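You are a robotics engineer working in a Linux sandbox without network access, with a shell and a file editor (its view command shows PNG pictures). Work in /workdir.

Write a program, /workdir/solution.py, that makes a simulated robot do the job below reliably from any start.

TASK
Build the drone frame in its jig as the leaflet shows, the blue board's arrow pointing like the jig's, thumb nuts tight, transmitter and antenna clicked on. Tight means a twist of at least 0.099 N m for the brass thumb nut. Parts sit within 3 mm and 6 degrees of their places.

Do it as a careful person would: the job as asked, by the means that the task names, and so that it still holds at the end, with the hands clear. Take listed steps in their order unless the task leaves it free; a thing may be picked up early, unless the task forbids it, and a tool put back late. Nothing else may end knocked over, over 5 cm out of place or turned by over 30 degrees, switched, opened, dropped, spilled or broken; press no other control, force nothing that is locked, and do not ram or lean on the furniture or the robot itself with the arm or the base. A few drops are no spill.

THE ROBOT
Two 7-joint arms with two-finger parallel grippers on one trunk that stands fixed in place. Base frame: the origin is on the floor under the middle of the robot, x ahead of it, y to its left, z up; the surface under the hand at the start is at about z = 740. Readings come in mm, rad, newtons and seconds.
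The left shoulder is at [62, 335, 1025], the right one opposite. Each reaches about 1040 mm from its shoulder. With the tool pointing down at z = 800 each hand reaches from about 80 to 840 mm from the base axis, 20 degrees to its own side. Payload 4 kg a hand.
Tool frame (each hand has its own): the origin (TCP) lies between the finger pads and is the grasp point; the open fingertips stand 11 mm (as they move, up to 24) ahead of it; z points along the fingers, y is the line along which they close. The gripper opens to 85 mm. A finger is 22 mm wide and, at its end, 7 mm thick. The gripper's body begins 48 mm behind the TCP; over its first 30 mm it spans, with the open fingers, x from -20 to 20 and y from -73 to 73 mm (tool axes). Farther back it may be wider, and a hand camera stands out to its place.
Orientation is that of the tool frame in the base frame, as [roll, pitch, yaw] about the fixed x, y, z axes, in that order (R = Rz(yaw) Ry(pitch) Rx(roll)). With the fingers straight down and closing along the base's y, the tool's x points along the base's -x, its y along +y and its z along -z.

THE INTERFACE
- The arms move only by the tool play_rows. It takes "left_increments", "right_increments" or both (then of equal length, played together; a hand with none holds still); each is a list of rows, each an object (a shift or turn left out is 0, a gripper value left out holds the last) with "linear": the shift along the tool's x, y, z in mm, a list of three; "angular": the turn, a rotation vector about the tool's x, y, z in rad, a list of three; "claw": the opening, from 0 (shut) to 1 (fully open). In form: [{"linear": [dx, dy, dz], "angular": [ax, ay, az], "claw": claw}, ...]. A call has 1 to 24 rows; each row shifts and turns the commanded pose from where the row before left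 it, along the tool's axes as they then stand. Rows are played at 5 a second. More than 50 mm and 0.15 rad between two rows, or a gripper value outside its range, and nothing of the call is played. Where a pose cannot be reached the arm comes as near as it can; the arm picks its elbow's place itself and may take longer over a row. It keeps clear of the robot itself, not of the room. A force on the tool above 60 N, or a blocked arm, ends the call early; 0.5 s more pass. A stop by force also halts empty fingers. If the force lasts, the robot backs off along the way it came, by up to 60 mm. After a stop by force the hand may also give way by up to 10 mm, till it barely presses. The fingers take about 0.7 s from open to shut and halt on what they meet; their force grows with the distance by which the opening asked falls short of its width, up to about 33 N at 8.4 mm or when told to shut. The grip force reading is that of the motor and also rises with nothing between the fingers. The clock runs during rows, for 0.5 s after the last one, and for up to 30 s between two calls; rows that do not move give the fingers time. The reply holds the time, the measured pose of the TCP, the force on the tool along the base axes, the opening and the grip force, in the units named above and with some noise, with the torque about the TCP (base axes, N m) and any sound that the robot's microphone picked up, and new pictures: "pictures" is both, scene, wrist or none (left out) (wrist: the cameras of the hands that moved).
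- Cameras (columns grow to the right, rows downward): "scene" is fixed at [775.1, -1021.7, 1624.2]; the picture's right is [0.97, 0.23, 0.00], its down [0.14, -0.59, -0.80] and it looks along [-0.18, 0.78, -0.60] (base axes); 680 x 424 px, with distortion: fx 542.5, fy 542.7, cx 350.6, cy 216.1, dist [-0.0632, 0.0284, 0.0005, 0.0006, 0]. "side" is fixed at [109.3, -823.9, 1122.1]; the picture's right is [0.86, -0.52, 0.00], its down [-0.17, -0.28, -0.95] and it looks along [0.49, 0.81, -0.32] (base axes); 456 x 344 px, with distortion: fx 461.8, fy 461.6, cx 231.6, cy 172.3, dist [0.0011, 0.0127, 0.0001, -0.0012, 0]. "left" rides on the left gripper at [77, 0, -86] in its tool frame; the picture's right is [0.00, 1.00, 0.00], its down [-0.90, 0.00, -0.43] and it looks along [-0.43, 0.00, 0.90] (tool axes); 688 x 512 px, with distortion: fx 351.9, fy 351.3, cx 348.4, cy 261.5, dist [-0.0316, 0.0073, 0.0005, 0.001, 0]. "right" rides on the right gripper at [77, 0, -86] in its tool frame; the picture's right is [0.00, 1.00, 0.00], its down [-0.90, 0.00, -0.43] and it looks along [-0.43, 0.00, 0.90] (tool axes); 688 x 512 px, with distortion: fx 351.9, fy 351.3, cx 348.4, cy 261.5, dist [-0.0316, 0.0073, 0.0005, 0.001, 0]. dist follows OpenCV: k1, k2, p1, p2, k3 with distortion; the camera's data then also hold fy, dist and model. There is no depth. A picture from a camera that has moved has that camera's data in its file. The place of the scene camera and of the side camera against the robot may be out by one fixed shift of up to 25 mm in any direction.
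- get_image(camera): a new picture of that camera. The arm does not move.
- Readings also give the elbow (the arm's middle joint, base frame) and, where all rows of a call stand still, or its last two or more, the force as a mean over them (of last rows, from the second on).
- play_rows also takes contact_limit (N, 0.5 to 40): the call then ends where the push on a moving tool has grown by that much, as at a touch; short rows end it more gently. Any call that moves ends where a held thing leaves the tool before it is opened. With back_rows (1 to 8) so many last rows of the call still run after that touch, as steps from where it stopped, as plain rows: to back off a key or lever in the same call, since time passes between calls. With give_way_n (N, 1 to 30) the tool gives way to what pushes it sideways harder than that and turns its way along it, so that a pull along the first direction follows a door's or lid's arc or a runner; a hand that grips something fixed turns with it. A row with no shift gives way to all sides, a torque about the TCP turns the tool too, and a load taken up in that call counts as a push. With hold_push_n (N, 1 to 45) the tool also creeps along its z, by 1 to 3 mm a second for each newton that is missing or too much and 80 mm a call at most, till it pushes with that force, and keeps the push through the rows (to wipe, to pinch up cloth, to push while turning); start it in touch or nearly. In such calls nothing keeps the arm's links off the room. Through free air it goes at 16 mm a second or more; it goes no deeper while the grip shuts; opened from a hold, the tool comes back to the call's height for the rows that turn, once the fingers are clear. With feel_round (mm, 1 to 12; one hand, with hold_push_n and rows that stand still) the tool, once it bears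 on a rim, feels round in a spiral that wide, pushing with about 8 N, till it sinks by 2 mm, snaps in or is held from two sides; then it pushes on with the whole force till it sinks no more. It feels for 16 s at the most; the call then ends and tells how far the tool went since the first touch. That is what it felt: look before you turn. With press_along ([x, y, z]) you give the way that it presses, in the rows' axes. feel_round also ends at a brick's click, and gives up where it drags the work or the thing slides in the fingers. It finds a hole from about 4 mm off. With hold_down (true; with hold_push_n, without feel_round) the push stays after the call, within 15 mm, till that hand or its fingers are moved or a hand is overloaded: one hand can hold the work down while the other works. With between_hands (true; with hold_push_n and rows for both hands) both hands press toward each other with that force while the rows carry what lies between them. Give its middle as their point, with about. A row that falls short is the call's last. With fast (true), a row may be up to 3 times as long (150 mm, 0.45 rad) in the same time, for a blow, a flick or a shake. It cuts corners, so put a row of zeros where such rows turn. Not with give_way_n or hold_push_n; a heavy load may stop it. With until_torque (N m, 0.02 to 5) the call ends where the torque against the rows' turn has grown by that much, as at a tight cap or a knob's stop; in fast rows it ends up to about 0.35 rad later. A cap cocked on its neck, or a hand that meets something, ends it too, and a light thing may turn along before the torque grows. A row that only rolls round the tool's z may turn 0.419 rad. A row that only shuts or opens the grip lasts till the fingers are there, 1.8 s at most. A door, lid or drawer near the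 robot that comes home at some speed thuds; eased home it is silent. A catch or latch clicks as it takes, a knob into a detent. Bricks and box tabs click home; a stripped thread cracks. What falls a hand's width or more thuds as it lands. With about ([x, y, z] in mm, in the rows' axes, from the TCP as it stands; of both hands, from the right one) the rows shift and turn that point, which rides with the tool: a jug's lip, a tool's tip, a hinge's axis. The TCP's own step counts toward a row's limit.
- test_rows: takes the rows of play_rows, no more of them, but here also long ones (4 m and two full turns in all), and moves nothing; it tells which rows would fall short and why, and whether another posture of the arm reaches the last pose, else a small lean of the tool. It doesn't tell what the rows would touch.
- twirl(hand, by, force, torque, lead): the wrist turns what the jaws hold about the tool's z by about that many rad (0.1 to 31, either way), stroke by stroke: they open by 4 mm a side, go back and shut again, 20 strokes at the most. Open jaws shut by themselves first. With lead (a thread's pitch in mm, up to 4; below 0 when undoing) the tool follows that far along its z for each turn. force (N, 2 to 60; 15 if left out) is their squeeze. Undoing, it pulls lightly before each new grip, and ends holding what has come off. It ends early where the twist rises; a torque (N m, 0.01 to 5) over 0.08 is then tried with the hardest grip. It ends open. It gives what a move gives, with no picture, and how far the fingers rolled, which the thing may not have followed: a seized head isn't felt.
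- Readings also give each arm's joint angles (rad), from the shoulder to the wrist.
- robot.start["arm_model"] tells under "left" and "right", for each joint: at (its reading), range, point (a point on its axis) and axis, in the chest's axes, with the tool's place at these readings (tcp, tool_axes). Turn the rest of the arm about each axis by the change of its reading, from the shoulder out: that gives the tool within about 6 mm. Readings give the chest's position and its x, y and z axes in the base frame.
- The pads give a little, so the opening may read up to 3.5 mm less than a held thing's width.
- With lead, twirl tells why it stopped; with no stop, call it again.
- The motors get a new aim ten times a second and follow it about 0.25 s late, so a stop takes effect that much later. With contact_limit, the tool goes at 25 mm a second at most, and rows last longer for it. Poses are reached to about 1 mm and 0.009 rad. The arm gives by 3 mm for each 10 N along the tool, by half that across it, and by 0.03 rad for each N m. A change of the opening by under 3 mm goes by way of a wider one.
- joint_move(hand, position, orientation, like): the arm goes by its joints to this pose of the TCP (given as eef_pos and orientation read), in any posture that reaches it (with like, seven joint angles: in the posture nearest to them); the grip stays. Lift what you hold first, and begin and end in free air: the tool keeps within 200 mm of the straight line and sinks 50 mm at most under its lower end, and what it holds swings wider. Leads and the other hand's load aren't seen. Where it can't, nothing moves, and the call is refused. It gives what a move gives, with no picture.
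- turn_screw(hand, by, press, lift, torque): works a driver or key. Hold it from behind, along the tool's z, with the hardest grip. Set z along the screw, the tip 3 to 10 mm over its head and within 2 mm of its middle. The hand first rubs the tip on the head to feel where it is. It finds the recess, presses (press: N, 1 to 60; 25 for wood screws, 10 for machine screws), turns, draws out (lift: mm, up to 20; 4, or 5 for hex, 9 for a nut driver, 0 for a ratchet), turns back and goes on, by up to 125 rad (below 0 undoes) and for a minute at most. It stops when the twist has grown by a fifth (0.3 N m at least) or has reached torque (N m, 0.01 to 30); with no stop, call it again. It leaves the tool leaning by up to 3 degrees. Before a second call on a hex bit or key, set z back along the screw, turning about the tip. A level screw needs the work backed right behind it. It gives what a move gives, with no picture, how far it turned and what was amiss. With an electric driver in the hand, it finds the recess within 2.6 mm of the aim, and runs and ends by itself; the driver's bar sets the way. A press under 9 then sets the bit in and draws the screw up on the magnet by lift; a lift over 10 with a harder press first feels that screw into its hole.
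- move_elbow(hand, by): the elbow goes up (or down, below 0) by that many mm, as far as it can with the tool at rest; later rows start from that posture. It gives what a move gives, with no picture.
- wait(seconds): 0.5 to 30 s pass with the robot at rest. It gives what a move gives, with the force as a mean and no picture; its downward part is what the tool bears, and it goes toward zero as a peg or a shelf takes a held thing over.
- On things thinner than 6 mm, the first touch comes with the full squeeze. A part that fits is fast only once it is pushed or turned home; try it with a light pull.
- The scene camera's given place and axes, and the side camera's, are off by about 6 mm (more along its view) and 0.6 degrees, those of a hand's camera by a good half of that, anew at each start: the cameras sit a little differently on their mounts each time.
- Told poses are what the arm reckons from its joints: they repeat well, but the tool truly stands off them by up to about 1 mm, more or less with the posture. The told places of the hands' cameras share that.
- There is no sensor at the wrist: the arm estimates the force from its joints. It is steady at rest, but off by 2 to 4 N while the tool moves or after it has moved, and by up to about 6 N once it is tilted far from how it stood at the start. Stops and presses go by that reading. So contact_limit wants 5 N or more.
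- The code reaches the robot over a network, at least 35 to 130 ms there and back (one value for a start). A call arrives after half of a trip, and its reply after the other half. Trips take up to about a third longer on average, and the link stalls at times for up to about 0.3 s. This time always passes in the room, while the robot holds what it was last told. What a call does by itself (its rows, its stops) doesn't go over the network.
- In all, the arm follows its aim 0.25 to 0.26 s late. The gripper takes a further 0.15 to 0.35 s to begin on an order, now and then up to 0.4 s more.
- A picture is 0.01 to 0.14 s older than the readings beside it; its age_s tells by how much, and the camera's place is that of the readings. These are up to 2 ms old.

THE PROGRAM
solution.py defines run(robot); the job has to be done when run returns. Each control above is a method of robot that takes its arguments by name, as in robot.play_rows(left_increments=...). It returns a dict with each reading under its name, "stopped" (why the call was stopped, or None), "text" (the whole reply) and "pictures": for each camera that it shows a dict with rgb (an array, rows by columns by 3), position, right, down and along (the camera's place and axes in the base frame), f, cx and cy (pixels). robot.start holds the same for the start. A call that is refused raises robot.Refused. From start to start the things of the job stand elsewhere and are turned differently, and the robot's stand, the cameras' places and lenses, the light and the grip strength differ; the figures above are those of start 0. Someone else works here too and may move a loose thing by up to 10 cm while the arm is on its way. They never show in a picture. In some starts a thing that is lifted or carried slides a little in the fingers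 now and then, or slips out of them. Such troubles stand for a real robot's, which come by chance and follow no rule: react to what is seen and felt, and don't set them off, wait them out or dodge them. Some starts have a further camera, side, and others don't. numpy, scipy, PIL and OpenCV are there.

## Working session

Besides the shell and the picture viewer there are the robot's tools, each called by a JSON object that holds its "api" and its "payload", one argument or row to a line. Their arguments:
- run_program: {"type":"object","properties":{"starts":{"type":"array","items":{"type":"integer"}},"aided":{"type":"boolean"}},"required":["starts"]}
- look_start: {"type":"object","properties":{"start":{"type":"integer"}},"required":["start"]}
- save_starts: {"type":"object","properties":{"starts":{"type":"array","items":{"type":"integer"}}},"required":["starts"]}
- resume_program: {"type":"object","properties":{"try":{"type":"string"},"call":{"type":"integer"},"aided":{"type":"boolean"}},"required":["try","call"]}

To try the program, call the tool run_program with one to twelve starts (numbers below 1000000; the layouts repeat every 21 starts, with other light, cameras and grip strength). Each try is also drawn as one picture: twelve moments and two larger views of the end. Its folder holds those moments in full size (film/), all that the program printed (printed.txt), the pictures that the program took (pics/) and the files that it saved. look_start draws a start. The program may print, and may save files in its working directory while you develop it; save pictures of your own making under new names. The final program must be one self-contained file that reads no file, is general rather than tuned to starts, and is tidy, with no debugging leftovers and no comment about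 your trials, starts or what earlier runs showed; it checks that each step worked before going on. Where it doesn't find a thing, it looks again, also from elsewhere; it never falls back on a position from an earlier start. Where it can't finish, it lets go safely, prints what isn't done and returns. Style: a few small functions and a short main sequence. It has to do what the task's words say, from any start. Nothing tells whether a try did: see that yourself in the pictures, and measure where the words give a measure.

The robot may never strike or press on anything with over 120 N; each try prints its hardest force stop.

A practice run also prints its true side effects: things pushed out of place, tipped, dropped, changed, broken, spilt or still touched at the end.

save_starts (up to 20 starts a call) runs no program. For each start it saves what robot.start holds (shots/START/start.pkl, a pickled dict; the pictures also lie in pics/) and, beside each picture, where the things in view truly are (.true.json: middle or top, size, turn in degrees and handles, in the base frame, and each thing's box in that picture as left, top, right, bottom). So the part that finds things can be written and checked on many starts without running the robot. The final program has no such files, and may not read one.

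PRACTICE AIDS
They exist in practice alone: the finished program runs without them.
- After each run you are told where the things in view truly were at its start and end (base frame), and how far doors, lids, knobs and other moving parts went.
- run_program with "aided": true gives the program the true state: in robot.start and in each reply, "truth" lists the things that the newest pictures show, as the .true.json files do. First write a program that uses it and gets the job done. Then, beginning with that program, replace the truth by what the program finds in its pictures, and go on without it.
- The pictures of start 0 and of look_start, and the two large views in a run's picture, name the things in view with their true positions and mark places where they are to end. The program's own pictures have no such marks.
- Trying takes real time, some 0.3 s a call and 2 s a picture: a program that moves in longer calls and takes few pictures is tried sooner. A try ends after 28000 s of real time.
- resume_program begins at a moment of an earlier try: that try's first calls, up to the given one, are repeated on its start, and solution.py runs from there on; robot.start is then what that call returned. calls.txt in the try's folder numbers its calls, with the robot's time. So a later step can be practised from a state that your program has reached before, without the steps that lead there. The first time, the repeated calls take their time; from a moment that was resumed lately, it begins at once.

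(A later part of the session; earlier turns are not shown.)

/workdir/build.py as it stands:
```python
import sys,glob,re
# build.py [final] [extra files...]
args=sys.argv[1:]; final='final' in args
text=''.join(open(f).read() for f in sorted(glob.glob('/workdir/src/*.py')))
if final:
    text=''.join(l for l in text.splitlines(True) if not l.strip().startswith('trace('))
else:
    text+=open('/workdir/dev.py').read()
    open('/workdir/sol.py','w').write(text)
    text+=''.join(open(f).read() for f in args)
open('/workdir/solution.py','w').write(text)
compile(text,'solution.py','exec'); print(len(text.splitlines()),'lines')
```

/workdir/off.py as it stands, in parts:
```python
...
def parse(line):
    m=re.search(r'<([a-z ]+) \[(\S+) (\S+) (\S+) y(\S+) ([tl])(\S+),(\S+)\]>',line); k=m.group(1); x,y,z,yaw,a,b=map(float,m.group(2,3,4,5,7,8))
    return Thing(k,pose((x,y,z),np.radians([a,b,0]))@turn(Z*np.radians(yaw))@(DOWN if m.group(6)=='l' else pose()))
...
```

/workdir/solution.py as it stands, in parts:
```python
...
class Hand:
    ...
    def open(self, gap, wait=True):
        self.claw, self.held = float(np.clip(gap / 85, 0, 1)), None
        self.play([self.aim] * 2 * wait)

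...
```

View /workdir/view/a.png

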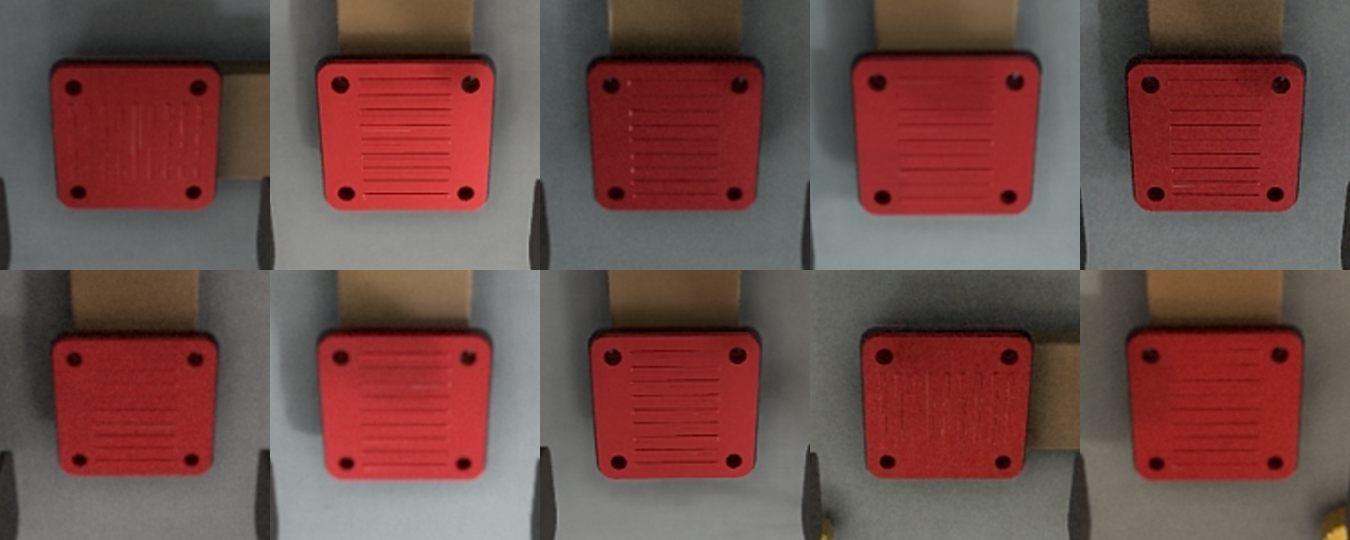

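```bash
cd /workdir && diff -r src src_048 && python build.py final && wc solution.py && python -c "import ast;ast.parse(open('solution.py').read())" && python -m pyflakes solution.py 2>&1 | head; grep -n "open(\|pickle\|trace\|truth\|imwrite" solution.py | head; diff final_046.py solution.py
```

```text
1717 lines
 1717 11423 88968 solution.py
python3.13: No module named pyflakes
913:            self.open(self.gap + 9)
921:    def open(self, gap, wait=True):
1022:        hand.open(85, wait=False)
1026:        self.use(hand).open(85, wait=False)
1338:            hand.open(plan.grip.width + 11 if views else 85, wait=False)
1359:    hand.open(0)
1387:    hand.open(hand.gap + 9)
1480:    bench.use(hand).open(40, wait=False)
1483:    hand.open(28.3)
1601:    bench.use(puller).open(85, wait=False)
262a263,265
> BARE_BOARD = [block("blue", 0, 0, 19.46, 19.46, 3.1, 5, 3), *mirrored(block("white", 0, 16.5, 9, 3, 0, 7.7)),
>               *fourfold(rod("white", PIN, PIN, 3.8, 0, 7.5)), *fourfold(rod("hole", PIN, PIN, 2.2, 0, 7.5))]
> 
289,291c292
<     "blue board": Shape([block("blue", 0, 0, 19.46, 19.46, 3.1, 5, 3), block("metal", -16, 0, 3.54, 4.27, 5, 7),
<                          *fourfold(rod("white", PIN, PIN, 3.8, 0, 7.5)), *fourfold(rod("hole", PIN, PIN, 2.2, 0, 7.5)),
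<                          *mirrored(block("white", 0, 16.5, 9, 3, 3.1, 7.7))],
---
>     "blue board": Shape([*BARE_BOARD, block("metal", -16, 0, 3.54, 4.27, 5, 7)],
292a294
>     "bare board": Shape(BARE_BOARD),
305a308,309
> # What a part looks like when it lies upside down.
> BACKS = {"blue board": "bare board"}
546a551
> LEANING, TOPPLED = (0, 0.1, 0.2, 0.3, 0.4, 0.5, 0.65), (0.8, 1.2, 1.57, 1.57, 1.57, 2, 2.4, 2.4, 3)
619a625,626
>     if thing.kind in BACKS and tilt(thing.pose) > 2:
>         thing, others = Thing(BACKS[thing.kind], thing.pose @ thing.shape.flip), thing.near(others)
660,662c667,670
<     flips = [turn(Z * np.pi * k / 2) for k in np.arange(4 / WAYS.get(thing.kind, 1))] + [thing.shape.flip]
<     rivals = [Thing(thing.kind, thing.pose @ flip, 8, 3 / thing.shape.radius) for flip in flips]
<     doubt = 0.05 if thing.kind in (*ARMS, "nut", "antenna") else 1
---
>     spins = [turn(Z * np.pi * k / 2) for k in np.arange(4 / WAYS.get(thing.kind, 1))]
>     flips = [thing.shape.flip @ spin for spin in (spins if thing.kind in BACKS else spins[:1])]
>     rivals = [Thing(thing.kind, thing.pose @ way, 8, 3 / thing.shape.radius) for way in spins + flips]
>     doubt = 0.1 if thing.kind in BACKS else 0.05 if thing.kind in (*ARMS, "nut", "antenna") else 1
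679c687
<     for leans in ([0, 0.1, 0.2, 0.3, 0.4, 0.5, 0.65], [0.8, 1.2, 1.57, 1.57, 1.57, 2, 2.4, 2.4, 3]) * thorough:
---
>     for leans in (LEANING, TOPPLED) * thorough:
680a689,690
>     if thorough and kind in BACKS:
>         places += [place @ shape.flip for place in search(SHAPES[BACKS[kind]], seed, floors, LEANING, views[:3], 400)]
1287d1296
< ATTEMPTS = 36
1543c1552,1557
< def pulling_place(bench, hand, top):
---
> def pair_skin(plate, top):
>     """Points on both plates, in the middle plate's frame."""
>     return np.vstack([apply(inverse(plate.pose), top.skin), plate.shape.skin])
> 
> 
> def pulling_place(bench, hand, top, others):
1546,1547c1560
<     way, others = unit((line[1] - line[0]) * (1, 1, 0)), [thing for thing in bench.things if thing not in (plate, top)]
<     pair = np.vstack([apply(inverse(plate.pose), top.skin), plate.shape.skin])
---
>     way, pair = unit((line[1] - line[0]) * (1, 1, 0)), pair_skin(plate, top)
1607a1621,1631
> def skim(bench, hand, top, place, others):
>     """If the way is free, carries the held plate to its place just over the table, so that the top plate cannot fall far."""
>     start, grip, pair = hand.held.pose, inverse(hand.hold), pair_skin(hand.held, top)[::3]
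>     step = difference(place, start)
>     way = [raised(nudged(start, step * share), 12) for share in np.linspace(0, 1, 8)]
>     if norm(step[3:]) < 1.6 and all(vacant(bench, apply(stop, pair), [(stop @ grip, hand.gap)], others, 0) for stop in way):
>         for stop in (way[0], way[-1]):
>             if not hand.play(hand.line(stop @ grip, 5), contact_limit=12):
>                 raise Failed("the plates meet something on their way")
> 
> 
1609a1634
>     others = [thing for thing in bench.things if thing not in (plate, top)]
1611c1636,1638
<     lay_down(bench, hand, pulling_place(bench, hand, top))
---
>     place = pulling_place(bench, hand, top, others)
>     skim(bench, hand, top, place, others)
>     lay_down(bench, hand, place)
1620a1648,1650
> ATTEMPTS, STROKES = 36, 20
> 
> 
1655,1656c1685,1687
<         attempts[len(bench.todo)] += 1
<         if attempts[len(bench.todo)] > ATTEMPTS:
---
>         stage = len(bench.todo), min(len(bench.strokes), STROKES)
>         attempts[stage] += 1
>         if attempts[stage] > ATTEMPTS:
```

```bash
cd /workdir && cp solution.py final_049.py && sed -n 1290,1717p solution.py
```

```text
# ---------------------------------------------------------------- handling

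# How far above its seat a part first meets what guides it.
ENTRY = {"bottom plate": 6.5, "orange arm": 46.6, "silver arm": 46.6, "middle plate": 41.6, "transmitter": 6.1,
         "red board": 19.2, "blue board": 12.7, "spacer": 39.6, "camera": 30, "top plate": 9.6, "nut": 7.6, "antenna": 5.5}
THREAD, LEAD, TIGHT = 3.8, 0.7, 0.099


def at_rest(bench, part):
    """The part's pose if it stands level, or lies flat on the table or the jig's base."""
    centre, lean = pose(part.shape.middle), np.round(tilt(part.pose) / np.pi * 2) * np.pi / 2
    spin = unit(np.cross(Z, part.pose[:3, 2])) * (lean - tilt(part.pose))
    place = nudged(part.pose @ centre, np.r_[0, 0, 0, spin]) @ inverse(centre)
    floor = TABLE + 9 * (clearance(np.array([(*part.middle[:2], TABLE + 4)]), [bench.jig])[0] < 0)
    return raised(place, floor - lowest(part.shape, place)) if lean else place


def either_way_up(nut, guesses, view):
    """The guesses, and each of them upside down. A nut's collar shows only faintly, so those with it in view are favoured."""
    sight = unit(nut.middle - view.camera[:3, 3])
    flipped = [(place @ nut.shape.flip, *doubt, bonus - 0.02) for place, *doubt, bonus in guesses]
    return [(place, *doubt, bonus + 0.09 * np.clip(2 * place[:3, 2] @ sight, -1, 1))
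            for place, *doubt, bonus in guesses + flipped]


def locate(bench, part, views):
    """Refines a loose part's pose in close pictures, trusting the last one most; in doubt, it rests level."""
    for view in views[:-1]:
        view.error.expect(0.05 + 0.4 * min(norm(difference(view.tool, views[-1].tool)[3:]), 1), 0.0003, pose())
    shift, lean = (3, 3, 1.5 * len(views)), 2 / part.shape.radius
    level = ((3, 3, 0.5), (0.02, 0.02, 0.08)) if tilt(part.pose) > np.pi / 4 else (shift, (1e-3, 1e-3, 0.08))
    guesses = [(part.pose, shift, (lean, lean, 0.08), 0), (at_rest(bench, part), *level, 0.03)]
    best_fit(part, either_way_up(part, guesses, views[-1]) if part.kind == "nut" else guesses, views, bench.things)
    if part.kind not in ("spacer", "nut"):
        part.pose = oriented(part, views, part.near(bench.things)).pose
    score = likeness(part, views[-1:], bench.things)
    if score < 0.25:
        raise Failed(f"the {part.kind} is not where it was")


def pick(bench, part, seats):
    """Looks at the part from above and from close by, and takes it. Tells the plan that it went by."""
    plan, views = best_plan(bench, part, seats), []
    try:
        for _ in range(6):
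            hand, near = bench.use(plan.hand), part.pose @ plan.grip.pose @ pose(-35 * Z)
            views = [view for view in views if view.hand is hand]
            hand.open(plan.grip.width + 11 if views else 85, wait=False)
            hand.travel(near if views else vantage(hand, part, near))
            if len(views) > 1 and norm(difference(near, views[-1].tool) * (1, 1, 1, 30, 30, 30)) < 25:
                grasp(hand, part, plan.grip)
                return plan
            views.append(hand.look())
            locate(bench, part, views)
            plan = best_plan(bench, part, seats, plan, views)
        raise Failed(f"no grip on the {part.kind} is found")
    finally:
        bench.tried.append((plan.hand, part.pose @ plan.grip.pose))


def grasp(hand, part, grip):
    """Shuts the fingers on the part; thin parts are taken as deep as what they lie on allows."""
    above, deeper = raised(part.pose @ grip.pose, 7), 2.0 * (grip.low < 1)
    if not hand.play(hand.line(above, 5), contact_limit=12):
        raise Failed(f"the fingers meet something on their way to the {part.kind}")
    hand.move(above, within=0.6)
    if hand.lower(7 + deeper) - deeper > 2.5 - 1.2 * min(grip.low, 0):
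        raise Failed(f"the fingers do not get round the {part.kind}")
    hand.open(0)
    if abs(hand.gap - grip.width + 1) > 3:
        raise Failed(f"the fingers missed the {part.kind}")
    slip = (inverse(part.pose @ grip.pose) @ hand.tool)[:3, 3] * (1, 0, 1)
    hand.held, hand.hold, hand.source = part, inverse(grip.pose @ pose(slip)), part.pose


def measure_held(hand, view):
    """Refines where the part sits in the fingers; it may have slid down in them, or tipped between the pads."""
    part, place = hand.held, view.tool @ hand.hold
    guesses = [(place, (0.5, 0.3, 0.5), (0.01, 0.005, 0.015), 0.04), (place, (0.6, 0.3, 4), (0.01, 0.1, 0.015), 0)]
    pads = view.tool @ pose(Z * (fingertip(hand.gap) - 6))
    score = best_fit(part, guesses, [view], frame=pads)
    hand.hold = inverse(view.tool) @ part.pose
    return score


def lay_down(bench, hand, place):
    part = hand.held
    hand.travel(raised(place, 18) @ inverse(hand.hold))
    measure_held(hand, hand.look())
    hand.move(raised(place, 8) @ inverse(hand.hold))
    hand.lower(12)
    let_go(hand)
    part.pose, bench.tried = place, []


def let_go(hand):
    hand.open(hand.gap + 9)
    hand.move(raised(hand.aim, 45))


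def line_up(bench, hand, seat):
    """Brings the held part just over its guides, going by pictures that show both."""
    part = hand.held
    hand.travel(raised(bench.frame @ seat, ENTRY[part.kind] + 10) @ inverse(hand.hold))
    for count in range(4):
        view = hand.look()
        bench.measure(view)
        if measure_held(hand, view) < 0.18:
            raise Failed(f"the {part.kind} sits awry in the fingers")
        goal = raised(bench.frame @ seat, ENTRY[part.kind] + 2.5)
        off = norm(difference(goal, part.pose)[:3])
        hand.move(goal @ inverse(hand.hold), within=0.25 if count else None)
        if count and off < 2.5:
            return


def guides_of(bench, part):
    """The seat on whose guides the part already is, if any."""
    return bench.seat_of(part, ENTRY[part.kind] - 2, 0.3)


def true_up(bench, hand, seat):
    """Sets the held part straight over its seat, at about the height it has."""
    goal = bench.frame @ seat
    hand.move(raised(goal, hand.held.pose[2, 3] - goal[2, 3] + 0.5) @ inverse(hand.hold))


def push_home(bench, hand, seat):
    """Lowers the held part along its guides, and rubs it round where it sticks. A nut goes down to its thread."""
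    part, goal = hand.held, raised(bench.frame @ seat, THREAD * (hand.held.kind == "nut"))
    hand.heard = ""
    for push in (0, 9, 14, 20, 0):
        hand.lower(max(part.pose[2, 3] - goal[2, 3] + 2, 0.5), 8)
        if "snap" in hand.heard if part.kind in CLICKING else part.pose[2, 3] - goal[2, 3] < 1.2:
            return True
        if push:
            hand.feel_in(push, 3)
        true_up(bench, hand, seat)
    return False


def tighten(hand, seat):
    """Starts the held nut, and runs it down its thread until the twist is well over what counts as tight."""
    hand.held = None
    hand.call("twirl", by=2, lead=LEAD)
    hand.move(upright(apply(seat, Z * (THREAD + 3 + fingertip(16))), attitude(hand.aim)[3]), within=0.4)
    for _ in range(6):
        hand.call("twirl", by=31, lead=LEAD, torque=1.5 * TIGHT)
        why = hand.reply["text"].partition("stopped:")[2]
        if hand.gap < 18:
            break
        if "rose to the torque" in why or any(float(twist) > 1.1 * TIGHT for twist in re.findall(r"about (\S+) N m", why)):
            return
    raise Failed("a nut does not get tight")


def seated(bench, hand, part, seat):
    """Tells whether a new picture shows the part in its seat rather than beside it, and the right way round."""
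    view = hand.look()
    bench.measure(view)
    guesses = [(bench.frame @ seat, (0.7, 0.7, 1), 0.015, 0.05), (part.pose, (4, 4, 0.5), 0.015, 0)]
    score = best_fit(part, guesses, [view], bench.things)
    part.pose = oriented(part, [view], part.near(bench.things)).pose
    return score > 0.4 and bench.seat_of(part) is not None


def insert(bench, hand, seat):
    part = hand.held
    for again in (False, True):
        if again or guides_of(bench, part) is None:
            line_up(bench, hand, seat)
        else:
            true_up(bench, hand, seat)
        if push_home(bench, hand, seat):
            break
    else:
        raise Failed(f"the {part.kind} does not go on")
    if part.kind == "nut":
        tighten(hand, bench.frame @ seat)
    let_go(hand)
    if not (part.kind in FASTENED or seated(bench, hand, part, seat)):
        raise Failed(f"the {part.kind} does not sit right")
    bench.file(part, bench.built, seat)


def swing_back(bench, arm, goal):
    """Takes the arm's motor loosely between the fingers, and leads it gently to its goal, and past it by the slack."""
    straddles = [pose((88.1, 0, 10), Z * yaw) @ pad_pose(28, 10, pitch) for yaw, pitch in product(LENGTHWISE, PITCHES)]
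    hand, straddle = min(product(bench.hands, straddles), key=lambda way: way[0].strain(raised(goal @ way[1], 50)))
    bench.use(hand).open(40, wait=False)
    hand.travel(raised(arm.pose @ straddle, 16))
    hand.lower(16)
    hand.open(28.3)
    hand.play(hand.line(nudged(goal, difference(goal, arm.pose) / 4) @ straddle, 1.5), contact_limit=7)
    let_go(hand)


def square_arms(bench):
    """Swings back those arms that have turned on their studs and are not yet clamped by a nut."""
    view = bench.onlooker(bench.jig.middle).look_at(bench.jig.middle, 330)
    bench.measure(view)
    for arm, (kind, seat) in product(bench.built, bench.todo):
        if arm.kind in ARMS and kind == "nut" and np.allclose(arm.seat[:2, 3], seat[:2, 3]):
            goal = bench.frame @ arm.seat
            score = best_fit(arm, [(goal, 0.4, (0.005, 0.005, 0.04), 0)], [view], bench.things)
            if score > 0.35 and abs(difference(arm.pose, goal)[5]) > 0.025:
                swing_back(bench, arm, goal)


# ---------------------------------------------------------------- parting plates that stick together

PRESS, PULL, STROKE = 38, 27, 50


def interlocked(bench, plate, top):
    """Looks at the two plates from both sides. Tells whether the top plate's pad lies within the middle plate."""
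    spot = (plate.middle + top.middle) / 2
    hand = bench.onlooker(spot)
    views = [hand.look_at(spot + (30, y, 0), 230) for y in (-50, 50)]
    for part in (plate, top):
        best_fit(part, [(part.pose, (7, 7, 1), (0.01, 0.01, 0.1), 0)], views)
        locate(bench, part, views)
    pad = apply(inverse(plate.pose), top.skin[top.shape.skin[:, 2] > 3])
    return plan_distance(plate.shape.solids[:1], *pad.T[:2]).min() < 2 and distance(plate.shape.solids[:1], pad).min() < 6


def line_of_pull(bench, plate, top):
    """A pin and a spot on the top plate, in the middle plate's frame, by which the two come apart soon and without twisting.

    The finger on the spot needs level ground, clear of the middle plate, and some more of it ahead, as it creeps.
    Parallel plates catch at their holes, so they go across; nor do they go a way along which a stroke gained nothing.
    """
    def inside(solid, points, frame=pose(), margin=0):
        return plan_distance(solid[None], *np.moveaxis(apply(inverse(frame), points), -1, 0)[:2]) < margin

    place, (body, pad), base = inverse(plate.pose) @ top.pose, top.shape.solids, plate.shape.solids[0]
    grid, pins = apply(place, list(product(range(-50, 51, 2), range(-26, 27, 2), (3,)))), np.c_[CORNERS * PIN, [2] * 4]
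    lines = np.array(list(product(pins, grid[~inside(base, grid, margin=3)])))
    starts, spots = lines[:, :1], lines[:, 1:]
    ways, shared = unit((spots - starts) * (1, 1, 0)), grid[inside(base, grid, margin=5)]
    ahead, aside = np.array(list(product((-7, -5, -3, 0, 2, 4, 7, 11, 16), (-7, 0, 7)))).T[..., None]
    ground = spots + ahead * ways + aside * np.cross(Z, ways)
    uneven = inside(base, ground) | ~inside(body, ground, place) | (inside(pad, ground, place) != inside(pad, spots, place))
    exits = (base[2:4] - np.sign(ways[..., :2]) * shared[inside(pad, shared, place, 3), :2]) / (np.abs(ways[..., :2]) + 1e-6)
    caught = [0] * bool(abs(place[1, 0]) < 0.04) + [axis for axis, then in bench.strokes if abs(place[axis, 3]) < then + 2]
    exits[..., caught[-1:]] = 400
    costs = (20 * uneven.mean(1) + exits.min(2).max(1, initial=0) / 25
             + (np.cross(ways, shared.mean(0) - starts)[:, 0, 2] / 12) ** 2
             + np.maximum(62 - norm(spots - starts)[:, 0], 0) + np.maximum(16 - norm(spots - 15 * ways - pins).min(1), 0))
    return lines[costs.argmin()]


def pulling_stance(bench, pin, spot):
    """The hand that hooks the pin with one of its open fingers and its pose; the hand that presses on the spot and its pose."""
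    way = unit((spot - pin) * (1, 1, 0))
    puller, holder = sorted(bench.hands, key=lambda hand: hand.shoulder @ way)
    yaw = np.arctan2(way[1], way[0])
    hook = upright(pin - 36 * way + (7 + fingertip(85)) * Z, yaw - np.sign(way[1]) * np.pi / 2)
    return puller, hook, holder, pose(spot, Z * yaw) @ pad_pose(0, 1, 0.25)


def pair_skin(plate, top):
    """Points on both plates, in the middle plate's frame."""
    return np.vstack([apply(inverse(plate.pose), top.skin), plate.shape.skin])


def pulling_place(bench, hand, top, others):
    """A pose for the held plate on bare table, with the line of pull running from hand to hand and room to slide along it."""
    plate, grip, line = hand.held, inverse(hand.hold), line_of_pull(bench, hand.held, top)
    way, pair = unit((line[1] - line[0]) * (1, 1, 0)), pair_skin(plate, top)
    loads = {room: np.vstack([pair[k::7] - run * k / 6 * way for k in range(7)] + [pair[::2]])
             for room, run in ((25, 85), (14, 85), (6, 70), (0, 30))}
    yaws = np.add.outer(CROSSWISE, (-0.25, 0, 0.25)).ravel() - np.arctan2(way[1], way[0])
    choices = []
    for x, y, yaw in product(range(280, 600, 20), range(-260, 261, 20), yaws):
        place = pose((x, y, TABLE + 1), Z * yaw) @ pose(-line[1] * (1, 1, 0))
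        puller, hook, holder, press = pulling_stance(bench, *apply(place, line))
        end = pose(place[:3, :3] @ way * -90) @ hook
        cost = hand.strain(place @ grip) + max(puller.strain(hook), puller.strain(end)) + holder.strain(press)
        choices.append((cost, place, [(place @ grip, hand.gap + 9), (press, 0), (hook, 82), (end, 82)]))
    for (cost, place, tools), room in sorted(product(choices, loads), key=lambda pair: pair[0][0] - 0.6 * np.sqrt(pair[1])):
        if cost < 90 and vacant(bench, apply(place, loads[room]), tools, others, room):
            return place
    raise Failed("there is no room to pull the plates apart")


def draw(puller, holder, way, slack):
    """Keeps up the pull, in small steps, until the stroke is done or something lets go; then eases it off."""
    def tug(force, rows):
        apart = (holder.tool - puller.tool)[:3, 3] - start
        shift = 0.4 * (apart + way * ((puller.force - slack - apart) @ way - force))
        puller.play([pose(shift) @ puller.aim] * rows, contact_limit=40)
        holder.note(puller.reply)
        return apart @ way, (puller.force - slack) @ way

    start, most = (holder.tool - puller.tool)[:3, 3], 0
    for _ in range(200):
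        span, pull = tug(PULL, 8)
        most = max(most, pull)
        if span > STROKE + pull - PULL or pull < most - PULL / 2 or puller.reply["stopped"]:
            break
    for _ in range(8):
        tug(0, 2)


def pull_apart(bench, plate, top):
    """One hand holds the top plate down while the other draws the middle plate off it, by one stroke."""
    line = line_of_pull(bench, plate, top)
    puller, hook, holder, press = pulling_stance(bench, *apply(plate.pose, line))
    way, axis = unit((press - hook)[:3, 3] * (1, 1, 0)), np.abs(line[1] - line[0]).argmax()
    bench.use(puller).open(85, wait=False)
    puller.travel(raised(hook, 30))
    puller.move(raised(hook, 16), within=0.7)
    if puller.lower(16) > 4:
        raise Failed("the finger does not get behind the pin")
    try:
        holder.open(0, wait=False)
        holder.travel(pose(50 * way + 60 * Z) @ press)
        holder.move(raised(press, 6), within=0.7)
        holder.lower(10)
        holder.play([holder.aim] * 12, hold_push_n=PRESS, press_along=(-holder.aim[2, :3]).tolist(), hold_down=True)
        draw(puller, holder, way, puller.force)
        bench.strokes.append((axis, abs((inverse(plate.pose) @ top.pose)[axis, 3])))
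    finally:
        for hand, start, part, away in ((holder, press, top, 30), (puller, hook, plate, 2)):
            part.pose = pose((hand.tool - start)[:3, 3] * (1, 1, 0)) @ part.pose
            hand.play(hand.line(pose(away * way + 60 * Z) @ hand.aim, 10), contact_limit=40)
            hand.aim = hand.tool


def skim(bench, hand, top, place, others):
    """If the way is free, carries the held plate to its place just over the table, so that the top plate cannot fall far."""
    start, grip, pair = hand.held.pose, inverse(hand.hold), pair_skin(hand.held, top)[::3]
    step = difference(place, start)
    way = [raised(nudged(start, step * share), 12) for share in np.linspace(0, 1, 8)]
    if norm(step[3:]) < 1.6 and all(vacant(bench, apply(stop, pair), [(stop @ grip, hand.gap)], others, 0) for stop in way):
        for stop in (way[0], way[-1]):
            if not hand.play(hand.line(stop @ grip, 5), contact_limit=12):
                raise Failed("the plates meet something on their way")


def part_plates(bench, plate, top):
    """Carries the interlocked plates to a free place, and slides them some way apart."""
    others = [thing for thing in bench.things if thing not in (plate, top)]
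    hand, before = pick(bench, plate, []).hand, inverse(plate.pose) @ top.pose
    place = pulling_place(bench, hand, top, others)
    skim(bench, hand, top, place, others)
    lay_down(bench, hand, place)
    top.pose = plate.pose @ before
    if interlocked(bench, plate, top):
        pull_apart(bench, plate, top)
        for part in (plate, top):
            bench.file(part, bench.astray)


# ---------------------------------------------------------------- the job

ATTEMPTS, STROKES = 36, 20


def free_hands(bench):
    """Gets the hands empty and clear. A part that is on its guides stays there."""
    for hand in bench.hands:
        if hand.held and guides_of(bench, hand.held) is None:
            hand.lower(min(hand.held.skin[:, 2].min() - TABLE - 90, 0), 15)
            lay_down(bench, hand, free_place(bench, hand))
        hand.retreat()


def advance(bench):
    """Builds in the leaflet's next part, or does what must come first: frees it, moves one away, sets it upright or nearer."""
    kind, seat = bench.todo[0]
    if all(part.kind != kind for part in bench.loose):
        return bench.find(kind, [bench.frame @ seat])
    wanted = min((part for part in bench.loose if part.kind == kind), key=lambda part: norm(part.middle - bench.jig.middle))
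    for other in wanted.near(bench.loose, 0):
        with bench.handling(wanted, other):
            if (kind, other.kind) == ("middle plate", "top plate") and interlocked(bench, wanted, other):
                return part_plates(bench, wanted, other)
    part = in_the_way(bench) or lying_on(bench, wanted) or wanted
    guided = guides_of(bench, part)
    with bench.handling(part):
        plan = pick(bench, part, [] if part is not wanted else ways_round(kind, seat) if guided is None else [guided])
        if plan.seat is None:
            return lay_down(bench, plan.hand, free_place(bench, plan.hand, aside=part is not wanted))
        insert(bench, plan.hand, plan.seat)
    if bench.todo and bench.todo[0][0] == "nut":
        square_arms(bench)


def build(bench):
    """Works through the leaflet. After a trouble it frees the hands, finds the part again and goes on."""
    attempts, last = Counter(), "it makes no headway"
    while bench.todo:
        stage = len(bench.todo), min(len(bench.strokes), STROKES)
        attempts[stage] += 1
        if attempts[stage] > ATTEMPTS:
            raise Lost(last)
        try:
            if not bench.fixed:
                bench.get_ready()
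            elif bench.astray:
                free_hands(bench)
                bench.find_again(bench.astray[0])
            else:
                advance(bench)
        except Failed as trouble:
            last = str(trouble)


def clear_away(bench):
    for _ in range(3):
        with suppress(Failed):
            free_hands(bench)
            bench.use(None)
            return


def run(robot):
    bench = Bench(robot)
    try:
        build(bench)
        print("The frame is built.")
    except Lost as trouble:
        print(f"Not finished: {trouble}. Still to fit:", ", ".join(kind for kind, _ in bench.todo))
    finally:
        clear_away(bench)
```

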